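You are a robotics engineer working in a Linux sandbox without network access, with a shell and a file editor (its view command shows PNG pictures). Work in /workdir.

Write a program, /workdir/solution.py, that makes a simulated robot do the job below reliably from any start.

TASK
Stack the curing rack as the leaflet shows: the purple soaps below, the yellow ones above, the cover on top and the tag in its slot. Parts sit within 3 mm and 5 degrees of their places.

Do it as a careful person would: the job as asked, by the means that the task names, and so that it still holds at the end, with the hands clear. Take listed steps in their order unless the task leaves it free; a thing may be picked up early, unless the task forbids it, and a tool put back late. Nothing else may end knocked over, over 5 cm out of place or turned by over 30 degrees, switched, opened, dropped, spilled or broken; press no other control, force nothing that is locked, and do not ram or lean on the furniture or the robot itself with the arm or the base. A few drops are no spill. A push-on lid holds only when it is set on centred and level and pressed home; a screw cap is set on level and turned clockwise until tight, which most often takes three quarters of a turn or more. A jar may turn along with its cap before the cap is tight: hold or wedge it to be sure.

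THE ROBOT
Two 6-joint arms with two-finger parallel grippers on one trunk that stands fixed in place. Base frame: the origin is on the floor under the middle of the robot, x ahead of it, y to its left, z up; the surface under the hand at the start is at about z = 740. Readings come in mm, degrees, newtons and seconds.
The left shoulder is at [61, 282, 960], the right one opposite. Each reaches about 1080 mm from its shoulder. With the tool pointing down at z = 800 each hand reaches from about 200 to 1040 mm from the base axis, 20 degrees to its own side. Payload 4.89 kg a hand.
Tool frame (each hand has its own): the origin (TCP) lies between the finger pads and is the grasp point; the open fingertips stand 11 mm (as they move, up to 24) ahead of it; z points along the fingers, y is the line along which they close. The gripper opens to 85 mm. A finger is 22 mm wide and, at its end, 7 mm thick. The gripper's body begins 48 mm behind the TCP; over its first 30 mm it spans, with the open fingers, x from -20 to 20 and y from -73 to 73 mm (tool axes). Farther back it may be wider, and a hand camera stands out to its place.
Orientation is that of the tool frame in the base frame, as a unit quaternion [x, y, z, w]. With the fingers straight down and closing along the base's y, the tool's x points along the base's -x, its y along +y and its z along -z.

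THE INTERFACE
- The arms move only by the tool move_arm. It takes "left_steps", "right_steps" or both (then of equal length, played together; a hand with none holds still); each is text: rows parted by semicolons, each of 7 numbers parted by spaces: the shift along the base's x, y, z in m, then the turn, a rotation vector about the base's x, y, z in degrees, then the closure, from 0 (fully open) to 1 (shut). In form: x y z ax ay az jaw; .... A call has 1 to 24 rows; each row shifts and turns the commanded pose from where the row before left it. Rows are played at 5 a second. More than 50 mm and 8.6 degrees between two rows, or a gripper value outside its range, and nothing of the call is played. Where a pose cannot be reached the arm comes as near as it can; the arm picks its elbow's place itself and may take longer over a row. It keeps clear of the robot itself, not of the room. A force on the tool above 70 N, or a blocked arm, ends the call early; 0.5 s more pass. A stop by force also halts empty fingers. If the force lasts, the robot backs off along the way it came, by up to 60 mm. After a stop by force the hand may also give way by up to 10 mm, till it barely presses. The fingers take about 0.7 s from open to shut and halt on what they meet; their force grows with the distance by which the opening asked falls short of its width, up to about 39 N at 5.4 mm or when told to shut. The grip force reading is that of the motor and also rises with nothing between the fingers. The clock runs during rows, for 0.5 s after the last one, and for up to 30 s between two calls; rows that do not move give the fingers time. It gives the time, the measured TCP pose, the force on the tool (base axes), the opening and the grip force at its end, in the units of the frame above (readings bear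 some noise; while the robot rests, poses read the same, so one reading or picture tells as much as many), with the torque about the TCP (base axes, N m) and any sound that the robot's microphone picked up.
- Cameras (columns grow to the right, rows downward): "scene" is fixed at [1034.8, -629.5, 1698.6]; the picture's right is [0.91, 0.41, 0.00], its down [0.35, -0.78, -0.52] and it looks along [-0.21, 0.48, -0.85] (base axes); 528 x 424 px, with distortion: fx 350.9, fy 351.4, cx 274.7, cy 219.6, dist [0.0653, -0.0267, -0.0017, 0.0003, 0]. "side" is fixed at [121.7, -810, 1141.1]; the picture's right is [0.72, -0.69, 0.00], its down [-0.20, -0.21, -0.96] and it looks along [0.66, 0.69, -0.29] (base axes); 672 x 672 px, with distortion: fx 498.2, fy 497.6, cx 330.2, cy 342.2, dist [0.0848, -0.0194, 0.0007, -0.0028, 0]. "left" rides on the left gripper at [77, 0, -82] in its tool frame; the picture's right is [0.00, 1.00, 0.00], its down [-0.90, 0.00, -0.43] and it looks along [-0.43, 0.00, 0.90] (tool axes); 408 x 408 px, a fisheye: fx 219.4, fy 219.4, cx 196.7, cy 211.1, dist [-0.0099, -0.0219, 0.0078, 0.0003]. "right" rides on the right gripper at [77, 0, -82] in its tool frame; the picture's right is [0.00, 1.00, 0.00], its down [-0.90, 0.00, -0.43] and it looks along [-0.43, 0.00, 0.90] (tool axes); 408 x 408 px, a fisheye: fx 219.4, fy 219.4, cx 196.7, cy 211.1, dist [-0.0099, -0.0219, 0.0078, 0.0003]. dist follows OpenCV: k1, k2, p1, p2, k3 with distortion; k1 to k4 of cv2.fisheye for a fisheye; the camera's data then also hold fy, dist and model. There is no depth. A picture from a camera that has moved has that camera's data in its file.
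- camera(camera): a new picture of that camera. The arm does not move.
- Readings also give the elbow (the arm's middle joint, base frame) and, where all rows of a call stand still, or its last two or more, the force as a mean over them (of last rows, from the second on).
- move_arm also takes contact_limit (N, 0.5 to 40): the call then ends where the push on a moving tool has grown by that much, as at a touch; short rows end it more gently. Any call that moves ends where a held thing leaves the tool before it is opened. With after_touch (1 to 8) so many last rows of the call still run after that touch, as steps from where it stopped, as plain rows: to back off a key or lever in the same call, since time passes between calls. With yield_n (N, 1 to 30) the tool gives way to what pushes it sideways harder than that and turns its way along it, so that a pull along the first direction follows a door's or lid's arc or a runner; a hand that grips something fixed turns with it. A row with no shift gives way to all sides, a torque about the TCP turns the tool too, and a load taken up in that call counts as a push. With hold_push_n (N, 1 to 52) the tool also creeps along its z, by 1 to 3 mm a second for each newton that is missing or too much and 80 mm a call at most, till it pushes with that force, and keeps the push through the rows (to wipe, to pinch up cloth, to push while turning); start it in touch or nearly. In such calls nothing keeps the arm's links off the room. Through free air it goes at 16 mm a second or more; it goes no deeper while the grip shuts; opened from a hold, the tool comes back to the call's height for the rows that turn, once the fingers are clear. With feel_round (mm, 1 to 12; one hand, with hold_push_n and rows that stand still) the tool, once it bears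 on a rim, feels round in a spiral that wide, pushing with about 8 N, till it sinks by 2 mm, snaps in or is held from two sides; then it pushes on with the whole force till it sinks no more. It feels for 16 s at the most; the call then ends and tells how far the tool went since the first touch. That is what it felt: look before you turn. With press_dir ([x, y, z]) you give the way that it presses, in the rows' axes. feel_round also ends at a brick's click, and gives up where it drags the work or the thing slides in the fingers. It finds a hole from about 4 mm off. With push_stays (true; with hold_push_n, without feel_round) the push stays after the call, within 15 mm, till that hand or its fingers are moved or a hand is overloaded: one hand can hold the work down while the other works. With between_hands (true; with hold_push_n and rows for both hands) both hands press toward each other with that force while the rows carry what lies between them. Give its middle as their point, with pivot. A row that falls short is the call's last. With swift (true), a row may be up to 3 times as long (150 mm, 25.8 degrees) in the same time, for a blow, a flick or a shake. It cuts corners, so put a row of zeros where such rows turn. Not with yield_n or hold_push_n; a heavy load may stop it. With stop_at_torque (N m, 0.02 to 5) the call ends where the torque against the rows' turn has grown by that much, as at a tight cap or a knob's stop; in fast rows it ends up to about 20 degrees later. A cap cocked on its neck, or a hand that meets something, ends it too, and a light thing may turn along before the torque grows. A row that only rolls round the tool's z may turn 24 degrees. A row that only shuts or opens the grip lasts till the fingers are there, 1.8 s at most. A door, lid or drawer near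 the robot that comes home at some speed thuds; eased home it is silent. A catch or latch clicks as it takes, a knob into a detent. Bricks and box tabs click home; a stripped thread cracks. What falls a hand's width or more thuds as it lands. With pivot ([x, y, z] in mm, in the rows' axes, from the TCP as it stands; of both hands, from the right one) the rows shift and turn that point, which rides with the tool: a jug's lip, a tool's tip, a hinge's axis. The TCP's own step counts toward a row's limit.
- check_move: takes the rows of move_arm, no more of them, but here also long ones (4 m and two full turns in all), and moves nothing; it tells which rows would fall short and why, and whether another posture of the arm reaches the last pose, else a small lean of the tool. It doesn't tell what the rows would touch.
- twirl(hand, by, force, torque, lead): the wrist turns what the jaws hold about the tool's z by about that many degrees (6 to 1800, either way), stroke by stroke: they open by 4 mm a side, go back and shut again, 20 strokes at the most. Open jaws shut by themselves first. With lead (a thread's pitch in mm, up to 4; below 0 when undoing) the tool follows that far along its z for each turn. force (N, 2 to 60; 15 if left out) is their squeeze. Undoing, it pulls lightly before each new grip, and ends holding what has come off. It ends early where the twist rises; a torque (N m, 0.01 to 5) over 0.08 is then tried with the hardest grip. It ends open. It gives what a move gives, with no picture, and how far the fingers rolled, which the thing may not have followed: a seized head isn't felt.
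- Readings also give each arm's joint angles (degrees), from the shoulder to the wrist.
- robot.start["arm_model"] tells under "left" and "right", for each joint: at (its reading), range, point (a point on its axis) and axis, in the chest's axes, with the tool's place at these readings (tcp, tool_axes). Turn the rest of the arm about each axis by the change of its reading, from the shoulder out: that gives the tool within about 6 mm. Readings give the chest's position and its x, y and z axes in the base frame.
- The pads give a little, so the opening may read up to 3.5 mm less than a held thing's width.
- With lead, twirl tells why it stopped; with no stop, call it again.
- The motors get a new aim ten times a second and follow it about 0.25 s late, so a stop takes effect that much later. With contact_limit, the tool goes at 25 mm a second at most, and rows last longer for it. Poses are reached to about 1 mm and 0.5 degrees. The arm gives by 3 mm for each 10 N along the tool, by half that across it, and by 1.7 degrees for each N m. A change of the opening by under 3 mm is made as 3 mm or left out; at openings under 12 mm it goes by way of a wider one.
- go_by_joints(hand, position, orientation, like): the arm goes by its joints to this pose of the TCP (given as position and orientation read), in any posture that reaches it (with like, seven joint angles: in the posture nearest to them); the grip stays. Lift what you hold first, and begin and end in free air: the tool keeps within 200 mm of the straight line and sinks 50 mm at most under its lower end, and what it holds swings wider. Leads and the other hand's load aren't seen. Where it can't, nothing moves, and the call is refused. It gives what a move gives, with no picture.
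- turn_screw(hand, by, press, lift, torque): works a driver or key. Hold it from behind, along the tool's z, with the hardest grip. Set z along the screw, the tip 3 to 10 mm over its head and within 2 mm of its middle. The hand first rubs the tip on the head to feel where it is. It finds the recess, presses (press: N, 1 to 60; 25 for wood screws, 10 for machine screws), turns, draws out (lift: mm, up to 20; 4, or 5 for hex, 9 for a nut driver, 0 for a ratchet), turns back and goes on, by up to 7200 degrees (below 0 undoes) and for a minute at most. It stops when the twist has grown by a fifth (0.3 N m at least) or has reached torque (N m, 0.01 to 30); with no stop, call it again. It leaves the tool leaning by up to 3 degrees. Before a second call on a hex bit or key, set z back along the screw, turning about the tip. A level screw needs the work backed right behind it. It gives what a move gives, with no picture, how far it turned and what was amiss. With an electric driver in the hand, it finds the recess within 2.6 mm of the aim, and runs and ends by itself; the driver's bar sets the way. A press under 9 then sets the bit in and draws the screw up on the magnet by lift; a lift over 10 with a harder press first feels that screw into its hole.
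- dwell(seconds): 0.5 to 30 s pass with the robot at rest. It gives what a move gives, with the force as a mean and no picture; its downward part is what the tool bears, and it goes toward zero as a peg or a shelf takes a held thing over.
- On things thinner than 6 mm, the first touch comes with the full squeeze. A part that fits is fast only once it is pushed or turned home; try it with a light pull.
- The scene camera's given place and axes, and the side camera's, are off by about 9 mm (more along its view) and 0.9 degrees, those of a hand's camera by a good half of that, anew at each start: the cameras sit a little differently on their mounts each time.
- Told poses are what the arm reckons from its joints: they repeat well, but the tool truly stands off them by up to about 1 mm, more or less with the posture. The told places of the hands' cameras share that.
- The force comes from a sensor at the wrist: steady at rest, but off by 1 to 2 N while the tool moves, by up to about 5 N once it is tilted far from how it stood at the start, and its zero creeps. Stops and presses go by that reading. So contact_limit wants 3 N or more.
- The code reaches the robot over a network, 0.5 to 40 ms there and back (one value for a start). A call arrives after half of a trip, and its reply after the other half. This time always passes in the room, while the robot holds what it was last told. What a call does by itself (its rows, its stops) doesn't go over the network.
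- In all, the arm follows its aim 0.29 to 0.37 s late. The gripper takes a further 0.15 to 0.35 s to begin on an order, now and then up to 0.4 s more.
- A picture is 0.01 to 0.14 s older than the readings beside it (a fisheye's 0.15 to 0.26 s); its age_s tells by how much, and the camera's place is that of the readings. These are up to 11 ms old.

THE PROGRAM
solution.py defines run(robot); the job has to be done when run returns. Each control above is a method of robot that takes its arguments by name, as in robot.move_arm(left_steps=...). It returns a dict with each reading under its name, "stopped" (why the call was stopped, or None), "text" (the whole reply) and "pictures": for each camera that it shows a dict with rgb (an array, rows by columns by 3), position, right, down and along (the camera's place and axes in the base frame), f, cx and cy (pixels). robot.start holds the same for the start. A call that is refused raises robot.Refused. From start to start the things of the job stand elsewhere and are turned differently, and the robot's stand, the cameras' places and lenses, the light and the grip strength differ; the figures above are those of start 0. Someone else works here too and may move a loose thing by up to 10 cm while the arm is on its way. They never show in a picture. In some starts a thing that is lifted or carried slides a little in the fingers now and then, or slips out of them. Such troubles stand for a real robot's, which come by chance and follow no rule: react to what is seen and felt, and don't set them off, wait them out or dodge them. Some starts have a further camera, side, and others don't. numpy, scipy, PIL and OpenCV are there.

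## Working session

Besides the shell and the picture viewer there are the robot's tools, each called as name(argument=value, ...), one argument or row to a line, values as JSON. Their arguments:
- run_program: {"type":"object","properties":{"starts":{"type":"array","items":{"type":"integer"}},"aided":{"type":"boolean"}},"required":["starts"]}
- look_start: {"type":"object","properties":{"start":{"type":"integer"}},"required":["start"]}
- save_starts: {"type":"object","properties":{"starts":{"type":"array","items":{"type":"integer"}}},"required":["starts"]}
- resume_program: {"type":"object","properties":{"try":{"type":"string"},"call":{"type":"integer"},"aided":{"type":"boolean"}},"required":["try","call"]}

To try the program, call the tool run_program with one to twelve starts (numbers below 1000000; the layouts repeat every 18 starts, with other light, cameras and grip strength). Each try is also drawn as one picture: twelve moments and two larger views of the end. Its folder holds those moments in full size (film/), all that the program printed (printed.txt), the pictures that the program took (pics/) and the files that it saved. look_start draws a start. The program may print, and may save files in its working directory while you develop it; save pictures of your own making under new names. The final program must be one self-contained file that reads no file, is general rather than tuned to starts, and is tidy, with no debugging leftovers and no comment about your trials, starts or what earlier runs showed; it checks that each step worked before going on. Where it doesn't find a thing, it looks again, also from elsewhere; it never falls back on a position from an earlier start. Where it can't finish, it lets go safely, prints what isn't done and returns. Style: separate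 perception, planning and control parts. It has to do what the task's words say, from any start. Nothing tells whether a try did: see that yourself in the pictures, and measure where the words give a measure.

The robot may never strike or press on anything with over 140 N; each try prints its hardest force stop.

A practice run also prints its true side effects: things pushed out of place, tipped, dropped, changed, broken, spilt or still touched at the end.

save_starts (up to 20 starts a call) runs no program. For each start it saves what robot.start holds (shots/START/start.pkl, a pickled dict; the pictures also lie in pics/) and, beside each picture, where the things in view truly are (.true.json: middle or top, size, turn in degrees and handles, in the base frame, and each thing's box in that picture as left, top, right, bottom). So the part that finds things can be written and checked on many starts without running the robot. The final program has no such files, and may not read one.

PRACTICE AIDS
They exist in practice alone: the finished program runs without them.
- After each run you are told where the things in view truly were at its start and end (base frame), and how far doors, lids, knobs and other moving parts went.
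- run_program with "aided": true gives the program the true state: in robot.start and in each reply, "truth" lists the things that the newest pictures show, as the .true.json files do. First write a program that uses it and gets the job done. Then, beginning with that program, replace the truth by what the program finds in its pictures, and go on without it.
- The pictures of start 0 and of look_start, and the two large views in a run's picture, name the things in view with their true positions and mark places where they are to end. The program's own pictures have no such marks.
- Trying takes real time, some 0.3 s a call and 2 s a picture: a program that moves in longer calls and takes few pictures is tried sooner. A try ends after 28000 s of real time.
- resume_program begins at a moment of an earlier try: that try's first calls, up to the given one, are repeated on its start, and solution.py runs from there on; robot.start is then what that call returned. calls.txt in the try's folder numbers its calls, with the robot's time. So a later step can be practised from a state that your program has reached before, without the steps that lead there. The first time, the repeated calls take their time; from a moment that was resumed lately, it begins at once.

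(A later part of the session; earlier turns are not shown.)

```bash
cd /workdir; mkdir -p tmp; python3 -c "
import pickle,json,cv2,numpy as np
for s in range(18):
    d=pickle.load(open(f'shots/{s}/start.pkl','rb'))
    T={}
    for c in d['pictures']:
        for t in json.load(open(f'shots/{s}/pics/000_{c}.true.json'))['things']:
            T[(t['name'],tuple(t['centre']))]=t
    print('START',s,list(d['pictures']),d['left_position'],d['right_position'],d['chest position'], d['pictures']['scene']['position'], d['pictures']['left']['rgb'].shape, d['pictures']['left']['f'], d['pictures']['scene']['rgb'].shape,d['pictures']['scene']['f'])
    for k in sorted(T):
        t=T[k]; print('   ',t['name'],t['centre'],t['size'],t['yaw'],t['tilt'],t['foot_top_z'], [k for k in t if k not in ('name','centre','size','yaw','tilt','foot_top_z','box')])
" | head -170
```

```text
START 0 ['scene', 'right', 'left', 'side'] [683.0, 292.1, 999.2] [682.8, -342.6, 1030.1] [0.2, -0.0, 960.1] [1034.8 -629.5 1698.6] (408, 408, 3) 219.4 (424, 528, 3) 350.9
    curing rack base [796.0, -60.0, 766.0] [260.0, 136.0, 34.0] -91.0 0 [749.0, 783.0] []
    fresh lavender soap [628.0, 297.0, 760.0] [26.0, 80.0, 58.0] 179.0 79 [737.0, 783.0] []
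    fresh lavender soap [765.0, 240.0, 778.0] [26.0, 80.0, 58.0] -90.0 0 [749.0, 807.0] []
    fresh lavender soap [766.0, 300.0, 778.0] [26.0, 80.0, 58.0] -94.0 0 [749.0, 807.0] []
    fresh lavender soap [771.0, 176.0, 762.0] [26.0, 80.0, 58.0] -179.0 90 [749.0, 775.0] []
    fresh lemongrass soap [662.0, -463.0, 762.0] [26.0, 80.0, 58.0] 178.0 90 [749.0, 775.0] []
    fresh lemongrass soap [756.0, -300.0, 778.0] [26.0, 80.0, 58.0] -93.0 0 [749.0, 807.0] []
    fresh lemongrass soap [760.0, -482.0, 762.0] [26.0, 80.0, 58.0] -95.0 90 [749.0, 775.0] []
    fresh lemongrass soap [808.0, -392.0, 762.0] [26.0, 80.0, 58.0] -179.0 90 [749.0, 775.0] []
    rack post [668.0, -263.0, 795.0] [20.0, 20.0, 92.0] -91.0 0 [749.0, 841.0] []
    rack post [669.0, -208.0, 795.0] [20.0, 20.0, 92.0] -91.0 0 [749.0, 841.0] []
    rack post [670.0, -153.0, 795.0] [20.0, 20.0, 92.0] -91.0 0 [749.0, 841.0] []
    rack post [673.0, 37.0, 795.0] [20.0, 20.0, 92.0] -91.0 0 [749.0, 841.0] []
    rack post [674.0, 92.0, 795.0] [20.0, 20.0, 92.0] -91.0 0 [749.0, 841.0] []
    rack post [675.0, 147.0, 795.0] [20.0, 20.0, 92.0] -91.0 0 [749.0, 841.0] []
    rack post [676.0, 202.0, 795.0] [20.0, 20.0, 92.0] -91.0 0 [749.0, 841.0] []
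START 1 ['scene', 'right', 'left', 'side'] [540.9, 147.1, 1084.7] [640.3, -326.5, 1027.6] [0.0, 0.0, 960.1] [ 476.3  569.4 1542.5] (408, 408, 3) 219.4 (424, 528, 3) 470.4
    curing rack base [854.0, -65.0, 766.0] [260.0, 136.0, 34.0] -90.0 0 [749.0, 783.0] []
    fresh lavender soap [701.0, 280.0, 762.0] [26.0, 80.0, 58.0] 159.0 90 [749.0, 775.0] []
    fresh lavender soap [796.0, 137.0, 762.0] [26.0, 80.0, 58.0] 179.0 90 [749.0, 775.0] []
    fresh lavender soap [818.0, 235.0, 778.0] [26.0, 80.0, 58.0] -89.0 0 [749.0, 807.0] []
    fresh lavender soap [819.0, 325.0, 762.0] [26.0, 80.0, 58.0] 140.0 90 [749.0, 775.0] []
    fresh lemongrass soap [720.0, -440.0, 762.0] [26.0, 80.0, 58.0] 169.0 90 [749.0, 775.0] []
    fresh lemongrass soap [801.0, -313.0, 762.0] [26.0, 80.0, 58.0] 179.0 90 [749.0, 775.0] []
    fresh lemongrass soap [818.0, -365.0, 778.0] [26.0, 80.0, 58.0] -89.0 0 [749.0, 807.0] []
    fresh lemongrass soap [818.0, -245.0, 778.0] [26.0, 80.0, 58.0] -87.0 0 [749.0, 807.0] []
    rack post [730.0, -270.0, 795.0] [20.0, 20.0, 92.0] -90.0 0 [749.0, 841.0] []
    rack post [730.0, -215.0, 795.0] [20.0, 20.0, 92.0] -90.0 0 [749.0, 841.0] []
    rack post [730.0, -160.0, 795.0] [20.0, 20.0, 92.0] -90.0 0 [749.0, 841.0] []
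    rack post [730.0, 30.0, 795.0] [20.0, 20.0, 92.0] -90.0 0 [749.0, 841.0] []
    rack post [730.0, 85.0, 795.0] [20.0, 20.0, 92.0] -90.0 0 [749.0, 841.0] []
    rack post [730.0, 140.0, 795.0] [20.0, 20.0, 92.0] -90.0 0 [749.0, 841.0] []
    rack post [730.0, 195.0, 795.0] [20.0, 20.0, 92.0] -90.0 0 [749.0, 841.0] []
START 2 ['scene', 'right', 'left', 'side'] [437.1, 476.9, 1031.6] [465.5, 90.7, 1004.4] [0.0, 0.2, 960.0] [ 711.8 -134.6 1690. ] (408, 408, 3) 219.4 (424, 528, 3) 459.3
    curing rack base [588.0, 474.0, 766.0] [260.0, 136.0, 34.0] -45.0 0 [749.0, 783.0] []
    fresh lavender soap [242.0, 603.0, 762.0] [26.0, 80.0, 58.0] -174.0 90 [749.0, 775.0] []
    fresh lavender soap [309.0, 762.0, 762.0] [26.0, 80.0, 58.0] 156.0 90 [749.0, 775.0] []
    fresh lavender soap [411.0, 654.0, 762.0] [26.0, 80.0, 58.0] -139.0 90 [749.0, 775.0] []
    fresh lavender soap [436.0, 576.0, 778.0] [26.0, 80.0, 58.0] -42.0 0 [749.0, 807.0] []
    fresh lemongrass soap [689.0, 320.0, 778.0] [26.0, 80.0, 58.0] -42.0 0 [749.0, 807.0] []
    fresh lemongrass soap [701.0, 117.0, 761.0] [26.0, 80.0, 58.0] -135.0 101 [736.0, 785.0] []
    fresh lemongrass soap [732.0, 278.0, 778.0] [26.0, 80.0, 58.0] -47.0 0 [749.0, 807.0] []
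    fresh lemongrass soap [839.0, 221.0, 762.0] [26.0, 80.0, 58.0] -139.0 90 [749.0, 775.0] []
    rack post [317.0, 571.0, 795.0] [20.0, 20.0, 92.0] -45.0 0 [749.0, 841.0] []
    rack post [356.0, 532.0, 795.0] [20.0, 20.0, 92.0] -45.0 0 [749.0, 841.0] []
    rack post [395.0, 493.0, 795.0] [20.0, 20.0, 92.0] -45.0 0 [749.0, 841.0] []
    rack post [433.0, 454.0, 795.0] [20.0, 20.0, 92.0] -45.0 0 [749.0, 841.0] []
    rack post [567.0, 319.0, 795.0] [20.0, 20.0, 92.0] -45.0 0 [749.0, 841.0] []
    rack post [606.0, 280.0, 795.0] [20.0, 20.0, 92.0] -45.0 0 [749.0, 841.0] []
    rack post [645.0, 241.0, 795.0] [20.0, 20.0, 92.0] -45.0 0 [749.0, 841.0] []
START 3 ['scene', 'right', 'left', 'side'] [675.2, 227.5, 1041.9] [578.3, -260.0, 1012.9] [-0.1, 0.1, 960.1] [ 633.5 -730.1 1718.1] (408, 408, 3) 219.4 (424, 528, 3) 469.9
    curing rack base [854.0, -65.0, 766.0] [260.0, 136.0, 34.0] -90.0 0 [749.0, 783.0] []
    fresh lavender soap [794.0, 105.0, 762.0] [26.0, 80.0, 58.0] 179.0 90 [749.0, 775.0] []
    fresh lavender soap [818.0, 175.0, 778.0] [26.0, 80.0, 58.0] -92.0 0 [749.0, 807.0] []
    fresh lavender soap [818.0, 235.0, 778.0] [26.0, 80.0, 58.0] -89.0 0 [749.0, 807.0] []
    fresh lavender soap [833.0, 373.0, 761.0] [26.0, 80.0, 58.0] 90.0 86 [740.0, 782.0] []
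    fresh lemongrass soap [691.0, -427.0, 762.0] [26.0, 80.0, 58.0] -178.0 90 [749.0, 775.0] []
    fresh lemongrass soap [818.0, -245.0, 778.0] [26.0, 80.0, 58.0] -87.0 0 [749.0, 807.0] []
    fresh lemongrass soap [830.0, -330.0, 762.0] [26.0, 80.0, 58.0] 179.0 90 [749.0, 775.0] []
    fresh lemongrass soap [834.0, -460.0, 762.0] [26.0, 80.0, 58.0] -91.0 90 [749.0, 775.0] []
    rack post [730.0, -270.0, 795.0] [20.0, 20.0, 92.0] -90.0 0 [749.0, 841.0] []
    rack post [730.0, -215.0, 795.0] [20.0, 20.0, 92.0] -90.0 0 [749.0, 841.0] []
    rack post [730.0, -160.0, 795.0] [20.0, 20.0, 92.0] -90.0 0 [749.0, 841.0] []
    rack post [730.0, 30.0, 795.0] [20.0, 20.0, 92.0] -90.0 0 [749.0, 841.0] []
    rack post [730.0, 85.0, 795.0] [20.0, 20.0, 92.0] -90.0 0 [749.0, 841.0] []
    rack post [730.0, 140.0, 795.0] [20.0, 20.0, 92.0] -90.0 0 [749.0, 841.0] []
    rack post [730.0, 195.0, 795.0] [20.0, 20.0, 92.0] -90.0 0 [749.0, 841.0] []
START 4 ['scene', 'right', 'left', 'side'] [541.5, 272.6, 1029.9] [534.7, -268.0, 1047.2] [-0.1, -0.0, 959.9] [1051.8  637.2 1650.6] (408, 408, 3) 219.4 (424, 528, 3) 416.8
    curing rack base [738.0, -21.0, 766.0] [260.0, 136.0, 34.0] -82.0 0 [749.0, 783.0] []
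    fresh lavender soap [594.0, 353.0, 762.0] [26.0, 80.0, 58.0] 177.0 90 [749.0, 775.0] []
    fresh lavender soap [718.0, 225.0, 778.0] [26.0, 80.0, 58.0] -92.0 0 [749.0, 807.0] []
    fresh lavender soap [718.0, 285.0, 778.0] [26.0, 80.0, 58.0] -89.0 0 [749.0, 807.0] []
    fresh lavender soap [718.0, 345.0, 778.0] [26.0, 80.0, 58.0] -93.0 0 [749.0, 807.0] []
    fresh lemongrass soap [667.0, -407.0, 762.0] [26.0, 80.0, 58.0] -72.0 90 [749.0, 775.0] []
    fresh lemongrass soap [718.0, -315.0, 778.0] [26.0, 80.0, 58.0] -89.0 0 [749.0, 807.0] []
    fresh lemongrass soap [718.0, -195.0, 778.0] [26.0, 80.0, 58.0] -87.0 0 [749.0, 807.0] []
    fresh lemongrass soap [719.0, -242.0, 762.0] [26.0, 80.0, 58.0] 170.0 90 [749.0, 775.0] []
    rack post [630.0, -220.0, 795.0] [20.0, 20.0, 92.0] -90.0 0 [749.0, 841.0] []
    rack post [630.0, -165.0, 795.0] [20.0, 20.0, 92.0] -90.0 0 [749.0, 841.0] []
    rack post [630.0, -110.0, 795.0] [20.0, 20.0, 92.0] -90.0 0 [749.0, 841.0] []
    rack post [630.0, 80.0, 795.0] [20.0, 20.0, 92.0] -90.0 0 [749.0, 841.0] []
    rack post [630.0, 135.0, 795.0] [20.0, 20.0, 92.0] -90.0 0 [749.0, 841.0] []
    rack post [630.0, 190.0, 795.0] [20.0, 20.0, 92.0] -90.0 0 [749.0, 841.0] []
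    rack post [630.0, 245.0, 795.0] [20.0, 20.0, 92.0] -90.0 0 [749.0, 841.0] []
START 5 ['scene', 'right', 'left', 'side'] [536.3, 164.2, 1052.6] [637.7, -392.9, 1067.9] [-0.2, 0.1, 959.8] [ 1203.9 -1357.4  1955.4] (408, 408, 3) 219.4 (424, 528, 3) 579.2
    curing rack base [854.0, -65.0, 766.0] [260.0, 136.0, 34.0] -90.0 0 [749.0, 783.0] []
    fresh lavender soap [707.0, 301.0, 762.0] [26.0, 80.0, 58.0] -168.0 90 [749.0, 775.0] []
    fresh lavender soap [805.0, 245.0, 762.0] [26.0, 80.0, 58.0] -179.0 90 [749.0, 775.0] []
    fresh lavender soap [832.0, 333.0, 762.0] [26.0, 80.0, 58.0] 73.0 90 [749.0, 775.0] []
    fresh lavender soap [851.0, 139.0, 762.0] [26.0, 80.0, 58.0] -179.0 90 [749.0, 775.0] []
    fresh lemongrass soap [725.0, -417.0, 762.0] [26.0, 80.0, 58.0] -179.0 90 [749.0, 775.0] []
    fresh lemongrass soap [794.0, -377.0, 762.0] [26.0, 80.0, 58.0] -179.0 90 [749.0, 775.0] []
    fresh lemongrass soap [815.0, -267.0, 762.0] [26.0, 80.0, 58.0] -179.0 90 [749.0, 775.0] []
    fresh lemongrass soap [821.0, -463.0, 762.0] [26.0, 80.0, 58.0] -179.0 90 [749.0, 775.0] []
    rack post [730.0, -270.0, 795.0] [20.0, 20.0, 92.0] -90.0 0 [749.0, 841.0] []
    rack post [730.0, -215.0, 795.0] [20.0, 20.0, 92.0] -90.0 0 [749.0, 841.0] []
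    rack post [730.0, -160.0, 795.0] [20.0, 20.0, 92.0] -90.0 0 [749.0, 841.0] []
    rack post [730.0, 30.0, 795.0] [20.0, 20.0, 92.0] -90.0 0 [749.0, 841.0] []
    rack post [730.0, 85.0, 795.0] [20.0, 20.0, 92.0] -90.0 0 [749.0, 841.0] []
    rack post [730.0, 140.0, 795.0] [20.0, 20.0, 92.0] -90.0 0 [749.0, 841.0] []
    rack post [730.0, 195.0, 795.0] [20.0, 20.0, 92.0] -90.0 0 [749.0, 841.0] []
START 6 ['scene', 'right', 'left', 'side'] [652.9, 340.5, 1041.1] [530.3, -182.2, 1085.5] [0.2, 0.0, 959.8] [  514.9 -1106.9  1575.9] (408, 408, 3) 219.4 (424, 528, 3) 579.2
    curing rack base [856.0, -16.0, 766.0] [260.0, 136.0, 34.0] -92.0 0 [749.0, 783.0] []
    fresh lavender soap [737.0, 316.0, 762.0] [26.0, 80.0, 58.0] -147.0 90 [749.0, 775.0] []
    fresh lavender soap [824.0, 398.0, 762.0] [26.0, 80.0, 58.0] 104.0 90 [749.0, 775.0] []
    fresh lavender soap [832.0, 274.0, 762.0] [26.0, 80.0, 58.0] 177.0 90 [749.0, 775.0] []
    fresh lavender soap [844.0, 165.0, 762.0] [26.0, 80.0, 58.0] 177.0 90 [749.0, 775.0] []
    fresh lemongrass soap [698.0, -370.0, 762.0] [26.0, 80.0, 58.0] -160.0 90 [749.0, 775.0] []
    fresh lemongrass soap [812.0, -255.0, 778.0] [26.0, 80.0, 58.0] -94.0 0 [749.0, 807.0] []
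    fresh lemongrass soap [814.0, -195.0, 778.0] [26.0, 80.0, 58.0] -89.0 0 [749.0, 807.0] []
    fresh lemongrass soap [838.0, -377.0, 762.0] [26.0, 80.0, 58.0] 177.0 90 [749.0, 775.0] []
    rack post [725.0, -217.0, 795.0] [20.0, 20.0, 92.0] -92.0 0 [749.0, 841.0] []
    rack post [727.0, -162.0, 795.0] [20.0, 20.0, 92.0] -92.0 0 [749.0, 841.0] []
    rack post [728.0, -107.0, 795.0] [20.0, 20.0, 92.0] -92.0 0 [749.0, 841.0] []
    rack post [735.0, 83.0, 795.0] [20.0, 20.0, 92.0] -92.0 0 [749.0, 841.0] []
    rack post [737.0, 138.0, 795.0] [20.0, 20.0, 92.0] -92.0 0 [749.0, 841.0] []
    rack post [738.0, 193.0, 795.0] [20.0, 20.0, 92.0] -92.0 0 [749.0, 841.0] []
    rack post [740.0, 248.0, 795.0] [20.0, 20.0, 92.0] -92.0 0 [749.0, 841.0] []
START 7 ['scene', 'right', 'left', 'side'] [547.5, 278.6, 1094.1] [588.4, -159.1, 1092.4] [0.1, 0.1, 960.0] [ 464.2 -737.4 1424. ] (408, 408, 3) 219.4 (424, 528, 3) 472.1
    curing rack base [754.0, 35.0, 766.0] [260.0, 136.0, 34.0] -90.0 0 [749.0, 783.0] []
    fresh lavender soap [715.0, 262.0, 762.0] [26.0, 80.0, 58.0] -174.0 90 [749.0, 775.0] []
    fresh lavender soap [718.0, 335.0, 778.0] [26.0, 80.0, 58.0] -89.0 0 [749.0, 807.0] []
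    fresh lavender soap [721.0, 197.0, 778.0] [26.0, 80.0, 58.0] -99.0 0 [749.0, 807.0] []
    fresh lavender soap [743.0, 438.0, 762.0] [26.0, 80.0, 58.0] 102.0 90 [749.0, 775.0] []
    fresh lemongrass soap [585.0, -314.0, 761.0] [26.0, 80.0, 58.0] -180.0 101 [738.0, 784.0] []
    fresh lemongrass soap [677.0, -327.0, 762.0] [26.0, 80.0, 58.0] -174.0 90 [749.0, 775.0] []
    fresh lemongrass soap [701.0, -185.0, 762.0] [26.0, 80.0, 58.0] -174.0 90 [749.0, 775.0] []
    fresh lemongrass soap [729.0, -399.0, 761.0] [26.0, 80.0, 58.0] -90.0 101 [740.0, 783.0] []
    rack post [630.0, -170.0, 795.0] [20.0, 20.0, 92.0] -90.0 0 [749.0, 841.0] []
    rack post [630.0, -115.0, 795.0] [20.0, 20.0, 92.0] -90.0 0 [749.0, 841.0] []
    rack post [630.0, -60.0, 795.0] [20.0, 20.0, 92.0] -90.0 0 [749.0, 841.0] []
    rack post [630.0, 130.0, 795.0] [20.0, 20.0, 92.0] -90.0 0 [749.0, 841.0] []
    rack post [630.0, 185.0, 795.0] [20.0, 20.0, 92.0] -90.0 0 [749.0, 841.0] []
    rack post [630.0, 240.0, 795.0] [20.0, 20.0, 92.0] -90.0 0 [749.0, 841.0] []
    rack post [630.0, 295.0, 795.0] [20.0, 20.0, 92.0] -90.0 0 [749.0, 841.0] []
START 8 ['scene', 'right', 'left', 'side'] [575.6, 193.8, 1067.2] [488.8, -275.7, 1063.2] [0.1, -0.1, 959.8] [ 551.  -741.3 1485.2] (408, 408, 3) 219.4 (424, 528, 3) 445.1
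    curing rack base [804.0, -15.0, 766.0] [260.0, 136.0, 34.0] -90.0 0 [749.0, 783.0] []
    fresh lavender soap [628.0, 37.0, 759.0] [26.0, 80.0, 58.0] -180.0 77 [740.0, 779.0] []
    fresh lavender soap [768.0, 285.0, 778.0] [26.0, 80.0, 58.0] -89.0 0 [749.0, 807.0] []
    fresh lavender soap [769.0, 376.0, 762.0] [26.0, 80.0, 58.0] 91.0 90 [749.0, 775.0] []
    fresh lavender soap [771.0, 204.0, 762.0] [26.0, 80.0, 58.0] -177.0 90 [749.0, 775.0] []
    fresh lemongrass soap [628.0, -346.0, 760.0] [26.0, 80.0, 58.0] -180.0 102 [739.0, 781.0] []
    fresh lemongrass soap [710.0, -399.0, 762.0] [26.0, 80.0, 58.0] -158.0 90 [749.0, 775.0] []
    fresh lemongrass soap [751.0, -261.0, 762.0] [26.0, 80.0, 58.0] -177.0 90 [749.0, 775.0] []
    fresh lemongrass soap [765.0, -178.0, 762.0] [26.0, 80.0, 58.0] -177.0 90 [749.0, 775.0] []
    rack post [680.0, -220.0, 795.0] [20.0, 20.0, 92.0] -90.0 0 [749.0, 841.0] []
    rack post [680.0, -165.0, 795.0] [20.0, 20.0, 92.0] -90.0 0 [749.0, 841.0] []
    rack post [680.0, -110.0, 795.0] [20.0, 20.0, 92.0] -90.0 0 [749.0, 841.0] []
    rack post [680.0, 80.0, 795.0] [20.0, 20.0, 92.0] -90.0 0 [749.0, 841.0] []
    rack post [680.0, 135.0, 795.0] [20.0, 20.0, 92.0] -90.0 0 [749.0, 841.0] []
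    rack post [680.0, 190.0, 795.0] [20.0, 20.0, 92.0] -90.0 0 [749.0, 841.0] []
    rack post [680.0, 245.0, 795.0] [20.0, 20.0, 92.0] -90.0 0 [749.0, 841.0] []
START 9 ['scene', 'right', 'left', 'side'] [630.5, 278.2, 1042.2] [537.1, -299.5, 1093.9] [0.0, -0.3, 960.0] [ 521.1 -761.  1592. ] (408, 408, 3) 219.4 (424, 528, 3) 483.9
    curing rack base [838.0, -28.0, 766.0] [260.0, 136.0, 34.0] -90.0 0 [749.0, 783.0] []
    fresh lavender soap [753.0, 412.0, 760.0] [26.0, 80.0, 58.0] 90.0 89 [740.0, 781.0] []
    fresh lavender soap [781.0, 260.0, 762.0] [26.0, 80.0, 58.0] 176.0 90 [749.0, 775.0] []
    fresh lavender soap [804.0, 332.0, 778.0] [26.0, 80.0, 58.0] -93.0 0 [749.0, 807.0] []
    fresh lavender soap [822.0, 405.0, 762.0] [26.0, 80.0, 58.0] 90.0 92 [740.0, 783.0] []
    fresh lemongrass soap [728.0, -358.0, 762.0] [26.0, 80.0, 58.0] 176.0 90 [749.0, 775.0] []
    fresh lemongrass soap [745.0, -446.0, 762.0] [26.0, 80.0, 58.0] -95.0 90 [749.0, 775.0] []
    fresh lemongrass soap [800.0, -268.0, 778.0] [26.0, 80.0, 58.0] -92.0 0 [749.0, 807.0] []
    fresh lemongrass soap [800.0, -208.0, 778.0] [26.0, 80.0, 58.0] -87.0 0 [749.0, 807.0] []
    rack post [712.0, -232.0, 795.0] [20.0, 20.0, 92.0] -90.0 0 [749.0, 841.0] []
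    rack post [712.0, -177.0, 795.0] [20.0, 20.0, 92.0] -90.0 0 [749.0, 841.0] []
    rack post [713.0, -122.0, 795.0] [20.0, 20.0, 92.0] -90.0 0 [749.0, 841.0] []
    rack post [714.0, 68.0, 795.0] [20.0, 20.0, 92.0] -90.0 0 [749.0, 841.0] []
    rack post [714.0, 123.0, 795.0] [20.0, 20.0, 92.0] -90.0 0 [749.0, 841.0] []
    rack post [715.0, 178.0, 795.0] [20.0, 20.0, 92.0] -90.0 0 [749.0, 841.0] []
    rack post [715.0, 233.0, 795.0] [20.0, 20.0, 92.0] -90.0 0 [749.0, 841.0] []Traceback (most recent call last):
  File "<string>", line 11, in <module>
    t=T[k]; print('   ',t['name'],t['centre'],t['size'],t['yaw'],t['tilt'],t['foot_top_z'], [k for k in t if k not in ('name','centre','size','yaw','tilt','foot_top_z','box')])
            ~~~~~^^^^^^^^^^^^^^^^^^^^^^^^^^^^^^^^^^^^^^^^^^^^^^^^^^^^^^^^^^^^^^^^^^^^^^^^^^^^^^^^^^^^^^^^^^^^^^^^^^^^^^^^^^^^^^^^^^^^^^^^^^^^^^^^^^^^^^^^^^^^^^^^^^^^^^^^^^^^^^^
BrokenPipeError: [Errno 32] Broken pipe
```

```bash
cd /workdir; python3 -c "
import cv2,numpy as np
im=cv2.imread('shots/0/pics/000_side.png')
cv2.imwrite('tmp/a.png',cv2.resize(im[230:520,130:620],None,fx=3.2,fy=3.2,interpolation=cv2.INTER_CUBIC))
im=cv2.imread('shots/0/pics/000_scene.png')
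cv2.imwrite('tmp/b.png',cv2.resize(im[90:410,130:490],None,fx=3.5,fy=3.5,interpolation=cv2.INTER_CUBIC))
"
```

```text
(no output)
```

View /workdir/tmp/a.png

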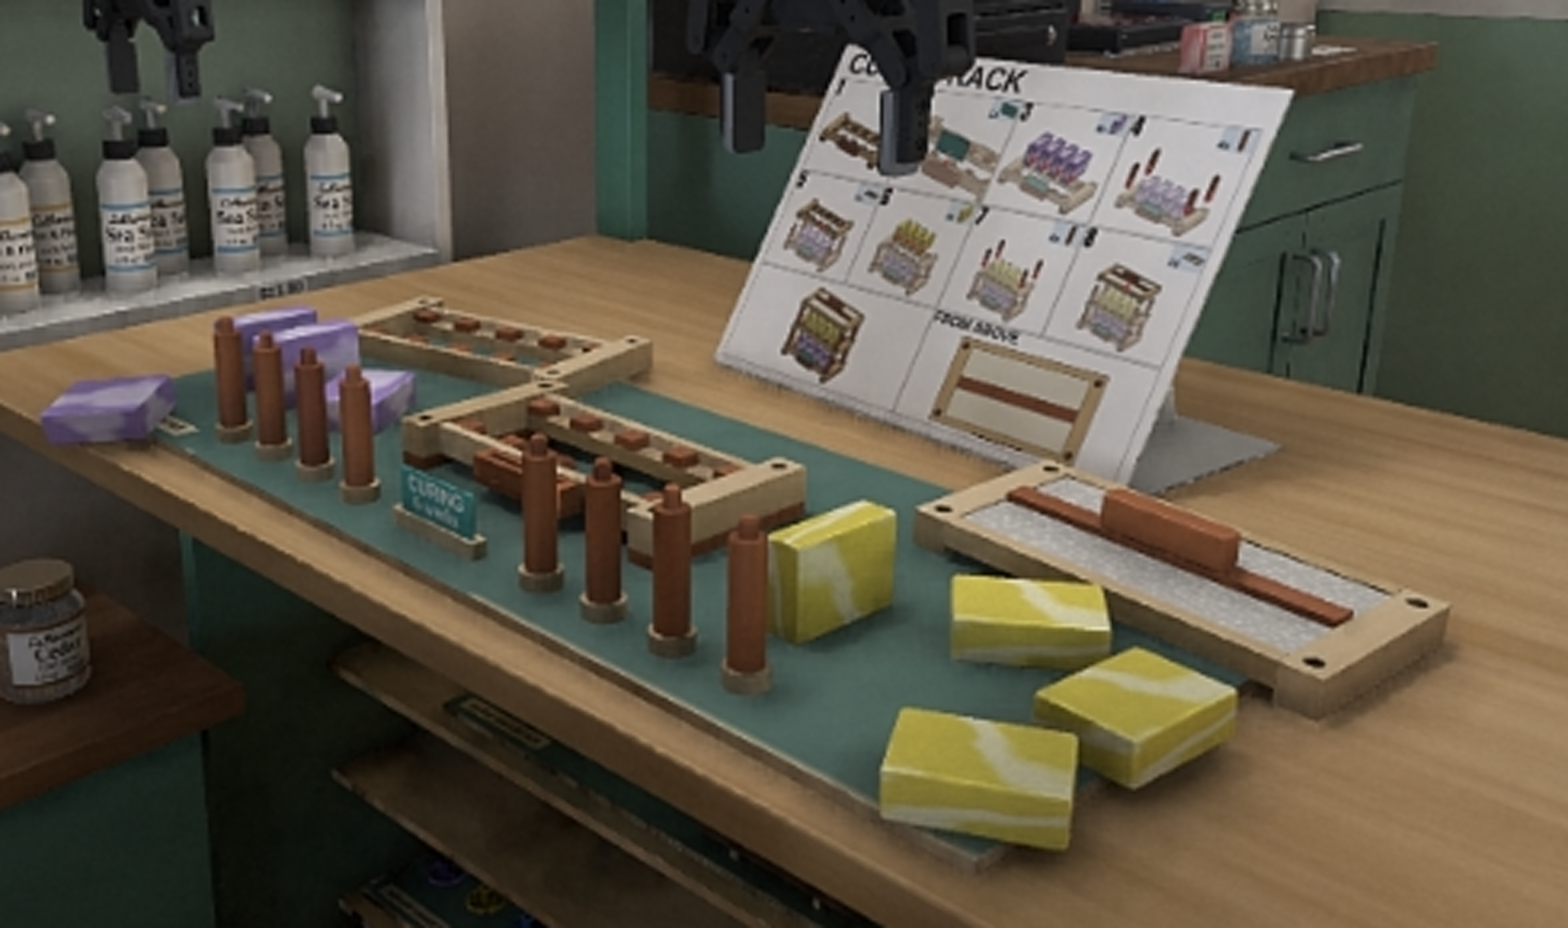

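View /workdir/tmp/b.png

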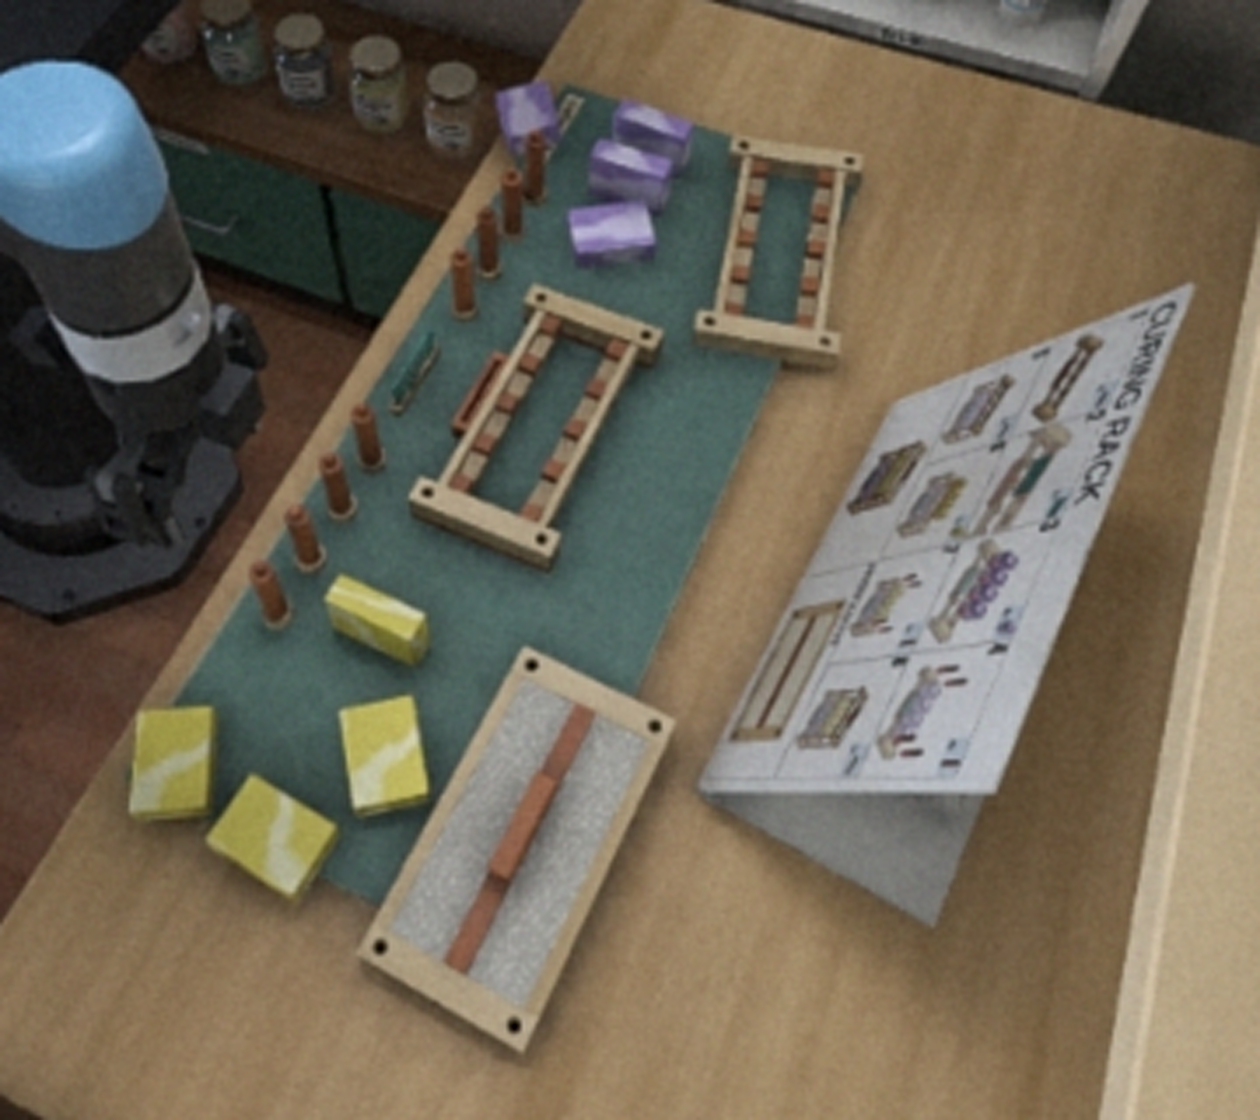

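```bash
cd /workdir; python3 -c "
import pickle,json,cv2,numpy as np
for s in range(18):
    d=pickle.load(open(f'shots/{s}/start.pkl','rb'))
    T={}
    for c in d['pictures']:
        for t in json.load(open(f'shots/{s}/pics/000_{c}.true.json'))['things']:
            T[(t['name'],tuple(t['centre']))]=t
    b=[t for t in T.values() if 'base' in t['name']][0]
    p=[t for t in T.values() if 'post' in t['name']]
    a=np.radians(p[0]['yaw']+90); R=np.array([[np.cos(a),np.sin(a)],[-np.sin(a),np.cos(a)]])
    o=np.array(sorted([t['centre'][:2] for t in p],key=lambda q:(R@q)[1])[3]); 
    print('S',s,len(d['pictures']),'base',b['centre'],b['yaw'],'post yaw',p[0]['yaw'],len(p),'base rel',np.round(R@(np.array(b['centre'][:2])-o)), set(t['name'] for t in T.values())-{'rack post','fresh lavender soap','fresh lemongrass soap','curing rack base'})
    for n in ('lav','lem'):
        print('    ',n,[(*[int(v) for v in np.round(R@(np.array(t['centre'][:2])-b['centre'][:2]))],int(t['yaw']-p[0]['yaw']-90),t['tilt']) for t in T.values() if n in t['name']])
ims=[]
for s in range(18):
    d=pickle.load(open(f'shots/{s}/start.pkl','rb'))
    im=d['pictures']['scene']['rgb'][:,:,::-1].copy(); cv2.putText(im,str(s),(5,25),0,0.9,(0,0,255),2); ims.append(im)
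for k in range(2):
    cv2.imwrite(f'tmp/m{k}.png',np.vstack([np.hstack(ims[k*9+r*3:k*9+r*3+3]) for r in range(3)]))
"
```

```text
S 0 4 base [796.0, -60.0, 766.0] -91.0 post yaw -91.0 7 base rel [125. -95.] set()
     lav [(-29, 236, -178, 90), (-174, 354, 180, 79), (-36, 299, -89, 0), (-36, 359, -93, 0)]
     lem [(18, -332, -178, 90), (-36, -241, -92, 0), (-127, -405, 179, 90), (-29, -423, -94, 90)]
S 1 4 base [854.0, -65.0, 766.0] -90.0 post yaw -90.0 7 base rel [124. -95.] set()
     lav [(-58, 202, 179, 90), (-153, 345, 159, 90), (-36, 300, -89, 0), (-35, 390, 140, 90)]
     lem [(-36, -180, -87, 0), (-134, -375, 169, 90), (-36, -300, -89, 0), (-53, -248, 179, 90)]
S 2 4 base [588.0, 474.0, 766.0] -45.0 post yaw -45.0 7 base rel [124. -95.] set()
     lav [(-35, 180, -87, 0), (-153, 336, -219, 90), (2, 252, -184, 90), (6, 401, 111, 90)]
     lem [(-37, -180, -87, 0), (-37, -240, -92, 0), (-173, -332, -180, 101), (-1, -356, -184, 90)]
S 3 4 base [854.0, -65.0, 766.0] -90.0 post yaw -90.0 7 base rel [124. -95.] set()
     lav [(-60, 170, 179, 90), (-36, 240, -92, 0), (-36, 300, -89, 0), (-21, 438, 90, 86)]
     lem [(-36, -180, -87, 0), (-163, -362, -178, 90), (-24, -265, 179, 90), (-20, -395, -91, 90)]
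S 4 4 base [738.0, -21.0, 766.0] -82.0 post yaw -90.0 7 base rel [ 108. -101.] set()
     lav [(-144, 374, 177, 90), (-20, 246, -92, 0), (-20, 306, -89, 0), (-20, 366, -93, 0)]
     lem [(-20, -174, -87, 0), (-19, -221, 170, 90), (-20, -294, -89, 0), (-71, -386, -72, 90)]
S 5 4 base [854.0, -65.0, 766.0] -90.0 post yaw -90.0 7 base rel [124. -95.] set()
     lav [(-147, 366, -168, 90), (-3, 204, -179, 90), (-49, 310, -179, 90), (-22, 398, 73, 90)]
     lem [(-129, -352, -179, 90), (-39, -202, -179, 90), (-60, -312, -179, 90), (-33, -398, -179, 90)]
S 6 4 base [856.0, -16.0, 766.0] -92.0 post yaw -92.0 7 base rel [124. -95.] set()
     lav [(-131, 328, -145, 90), (-18, 180, 179, 90), (-34, 289, 179, 90), (-46, 413, 106, 90)]
     lem [(-36, -180, -87, 0), (-36, -240, -92, 0), (-146, -359, -158, 90), (-5, -361, 179, 90)]
S 7 4 base [754.0, 35.0, 766.0] -90.0 post yaw -90.0 7 base rel [124. -95.] set()
     lav [(-33, 162, -99, 0), (-39, 227, -174, 90), (-36, 300, -89, 0), (-11, 403, 102, 90)]
     lem [(-77, -362, -174, 90), (-53, -220, -174, 90), (-169, -349, -180, 101), (-25, -434, -90, 101)]
S 8 4 base [804.0, -15.0, 766.0] -90.0 post yaw -90.0 7 base rel [124. -95.] set()
     lav [(-176, 52, -180, 77), (-33, 219, -177, 90), (-36, 300, -89, 0), (-35, 391, 91, 90)]
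     lem [(-39, -163, -177, 90), (-176, -331, -180, 102), (-53, -246, -177, 90), (-94, -384, -158, 90)]
S 9 4 base [838.0, -28.0, 766.0] -90.0 post yaw -90.0 7 base rel [124. -96.] set()
     lav [(-57, 288, 176, 90), (-85, 440, 90, 89), (-16, 433, 90, 92), (-34, 360, -93, 0)]
     lem [(-38, -180, -87, 0), (-38, -240, -92, 0), (-93, -418, -95, 90), (-110, -330, 176, 90)]
S 10 4 base [804.0, 35.0, 766.0] -90.0 post yaw -90.0 7 base rel [124. -95.] set()
     lav [(-152, 358, -166, 90), (-10, 219, -178, 90), (-36, 300, -89, 0), (-12, 394, 99, 90)]
     lem [(-36, -180, -87, 0), (-70, -266, -178, 90), (-138, -378, 175, 90), (-36, -411, -86, 90)]
S 11 4 base [854.0, 35.0, 766.0] -90.0 post yaw -90.0 7 base rel [124. -95.] set()
     lav [(-57, 206, 178, 90), (-149, 359, 163, 90), (-49, 328, 178, 90), (-34, 426, 104, 90)]
     lem [(-148, -351, 173, 90), (-100, -419, -92, 90), (-36, -300, -89, 0), (-169, -108, -180, 80)]
S 12 4 base [804.0, -50.0, 766.0] -91.0 post yaw -91.0 7 base rel [126. -94.] set()
     lav [(-29, 223, 177, 90), (-172, 353, 180, 98), (-38, 299, -89, 0), (-31, 383, 177, 90)]
     lem [(-36, -181, -87, 0), (-132, -394, -173, 90), (-96, -309, 177, 90), (-21, -423, -81, 90)]
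S 13 4 base [809.0, 33.0, 766.0] -89.0 post yaw -89.0 7 base rel [125. -94.] set()
     lav [(-149, 355, -179, 90), (-53, 179, 171, 90), (-40, 330, 171, 90), (-39, 429, 90, 90)]
     lem [(-35, -180, -87, 0), (-171, -287, -180, 75), (-41, -280, 171, 90), (-21, -395, -77, 90)]
S 14 4 base [761.0, -17.0, 766.0] -90.0 post yaw -90.0 7 base rel [124. -96.] set()
     lav [(-36, 181, -87, 0), (-36, 241, -92, 0), (-36, 301, -89, 0), (-35, 361, -93, 0)]
     lem [(-72, -437, -90, 89), (-43, -186, -177, 90), (-38, -299, -89, 0), (-134, -339, 156, 90)]
S 15 4 base [804.0, 35.0, 766.0] -90.0 post yaw -90.0 7 base rel [124. -95.] set()
     lav [(-36, 180, -87, 0), (-36, 240, -92, 0), (-36, 300, -89, 0), (-53, 413, 99, 90)]
     lem [(-131, -338, 78, 90), (-54, -181, -180, 90), (-36, -300, -89, 0), (-36, -360, -93, 0)]
S 16 4 base [754.0, 35.0, 766.0] -90.0 post yaw -90.0 7 base rel [124. -95.] set()
     lav [(-81, 268, 172, 90), (-65, 416, 90, 90), (6, 263, 172, 90), (-53, 352, 172, 90)]
     lem [(-138, -328, 167, 90), (-55, -288, 172, 90), (-16, -177, 172, 90), (-67, -442, -90, 81)]
S 17 4 base [754.0, -65.0, 766.0] -90.0 post yaw -90.0 7 base rel [124. -95.] set()
     lav [(-173, 114, -180, 102), (-136, 369, -177, 90), (-36, 300, -89, 0), (-48, 395, 122, 90)]
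     lem [(-18, -435, -90, 90), (-36, -240, -92, 0), (-28, -297, -176, 90), (-135, -356, 177, 90)]
```

View /workdir/tmp/m0.png

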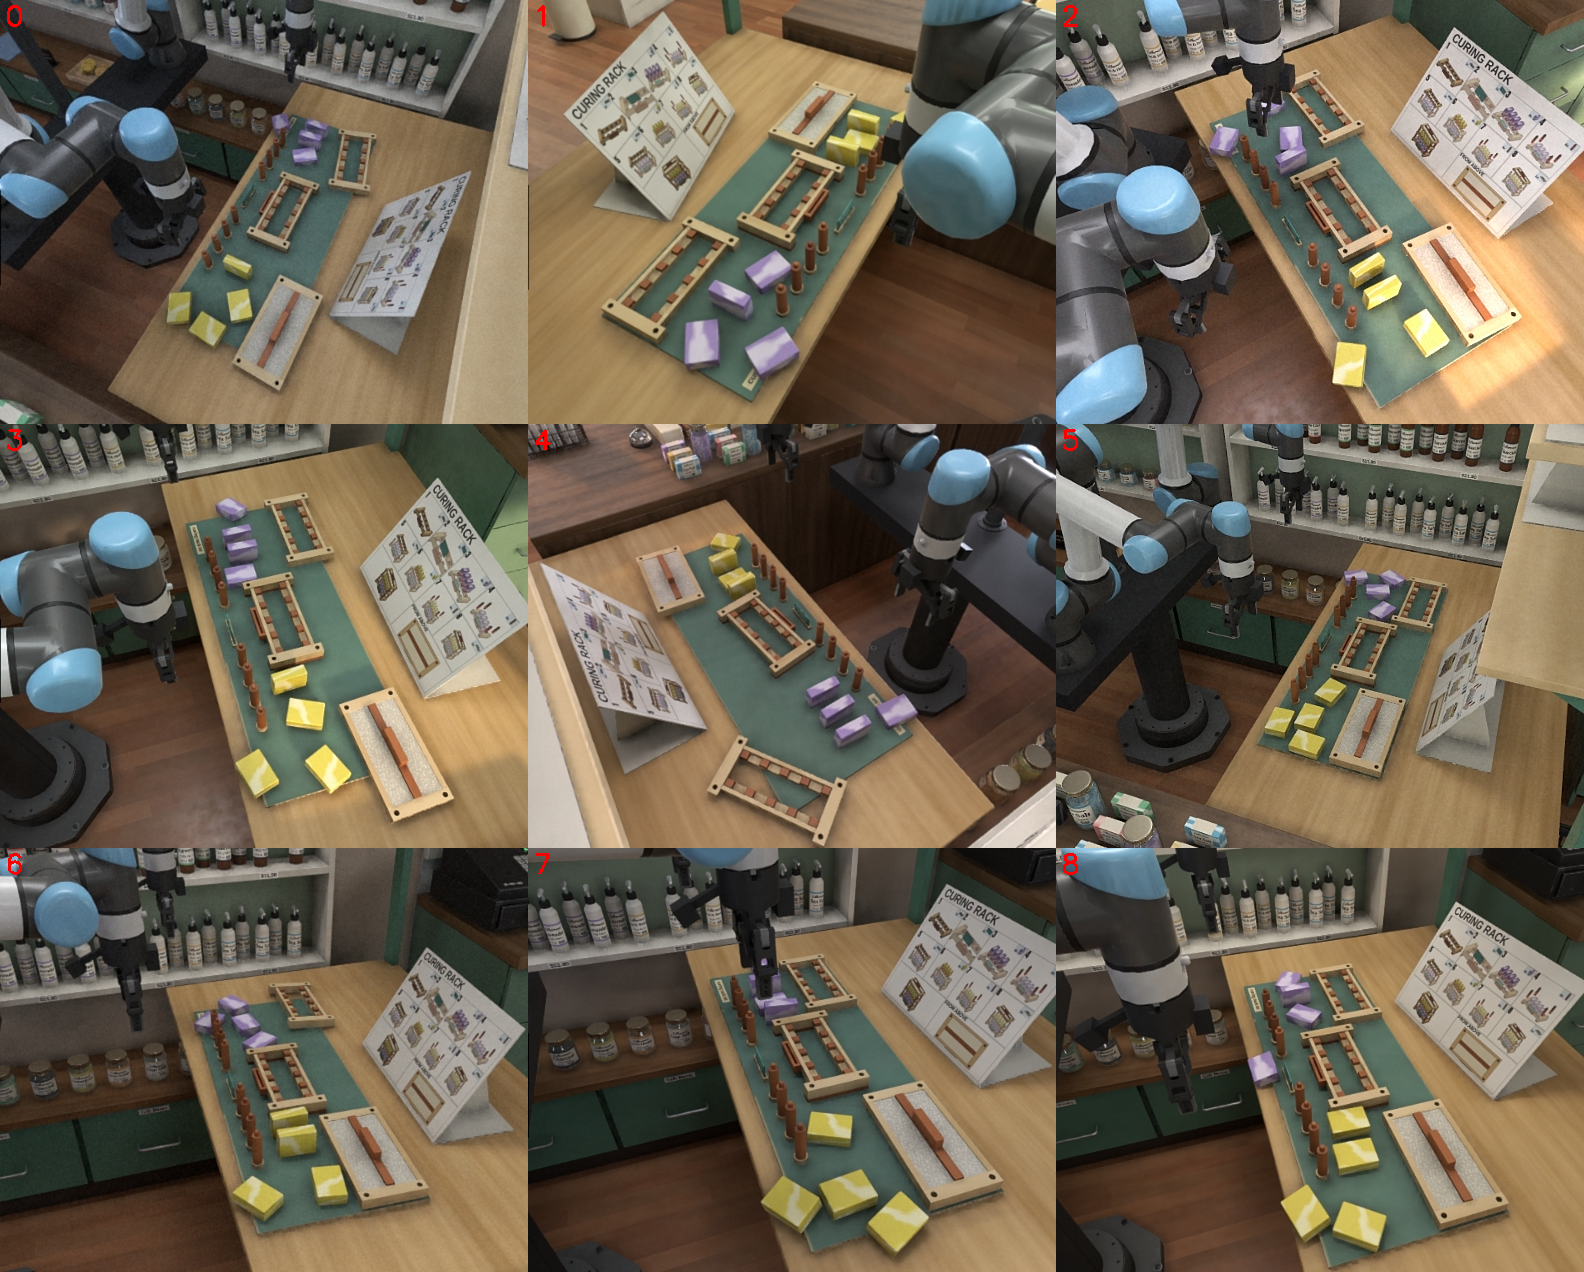

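View /workdir/tmp/m1.png

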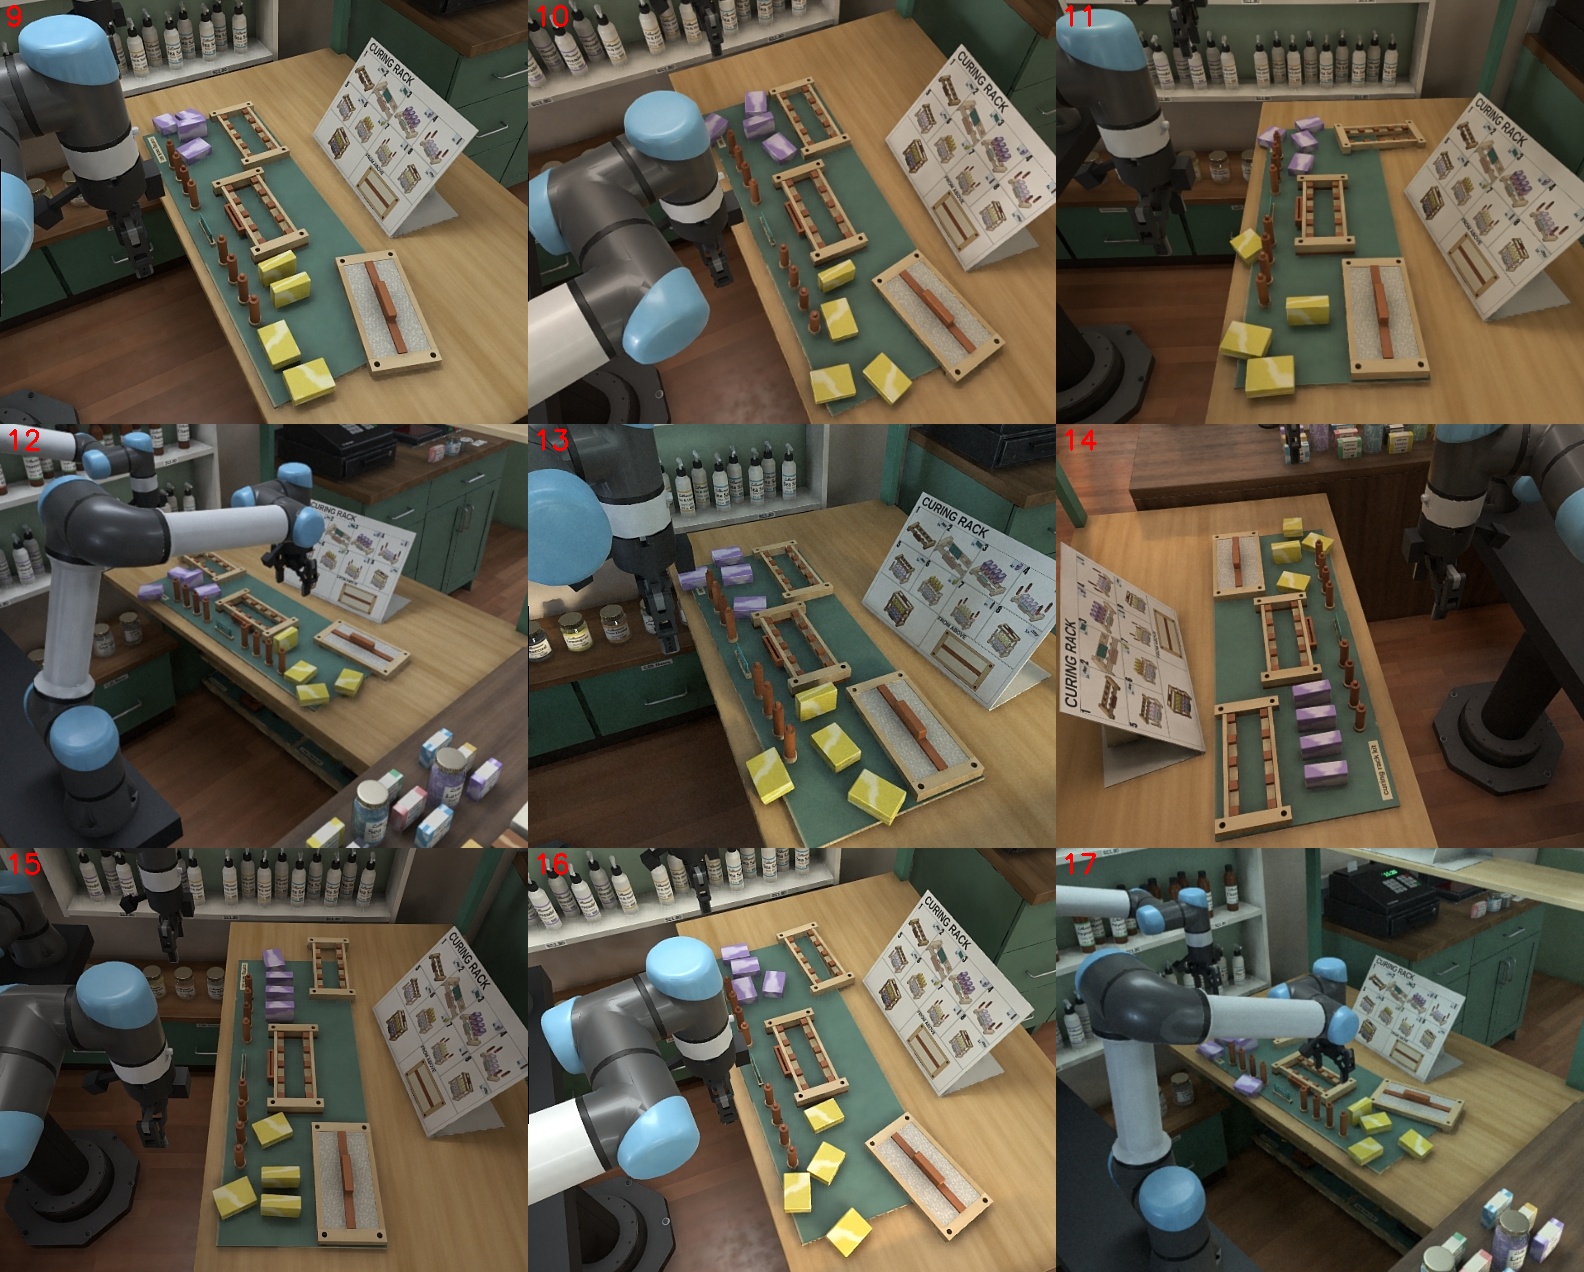

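look_start(
  start=14,
)

```text
clock: 0.0
left_position: [526.0, 192.9, 1073.0]
left_orientation: [0.0, 1.0, 0.0, 0.0]
left_ft_force: [0.0, 0.0, 0.0]
left_ft_torque: [0.0, 0.0, 0.0]
left_grip_width: 85.3
left_grasp_force: 0.0
left_joint angles: [11.0, 2.1, 0.0, 98.2, 100.2, 90.0, 11.0]
left_elbow: [72.9, 409.9, 1385.0]
right_position: [681.2, -339.9, 1057.7]
right_orientation: [0.0, 1.0, 0.0, 0.0]
right_ft_force: [0.0, 0.0, 0.0]
right_ft_torque: [0.0, 0.0, 0.0]
right_grip_width: 85.3
right_grasp_force: 0.0
right_joint angles: [-5.0, 17.2, 0.0, 82.5, 99.7, 90.0, -5.0]
right_elbow: [185.8, -424.0, 1366.0]
chest position: [0.1, 0.1, 959.8]
chest axes: [[1.0, 0.0004, 0.0], [-0.0004, 1.0, 0.0], [0.0, 0.0, 1.0]]
pictures: runs/002_start14/pics/000_scene.png, runs/002_start14/pics/000_right.png, runs/002_start14/pics/000_left.png, runs/002_start14/pics/000_side.png
```

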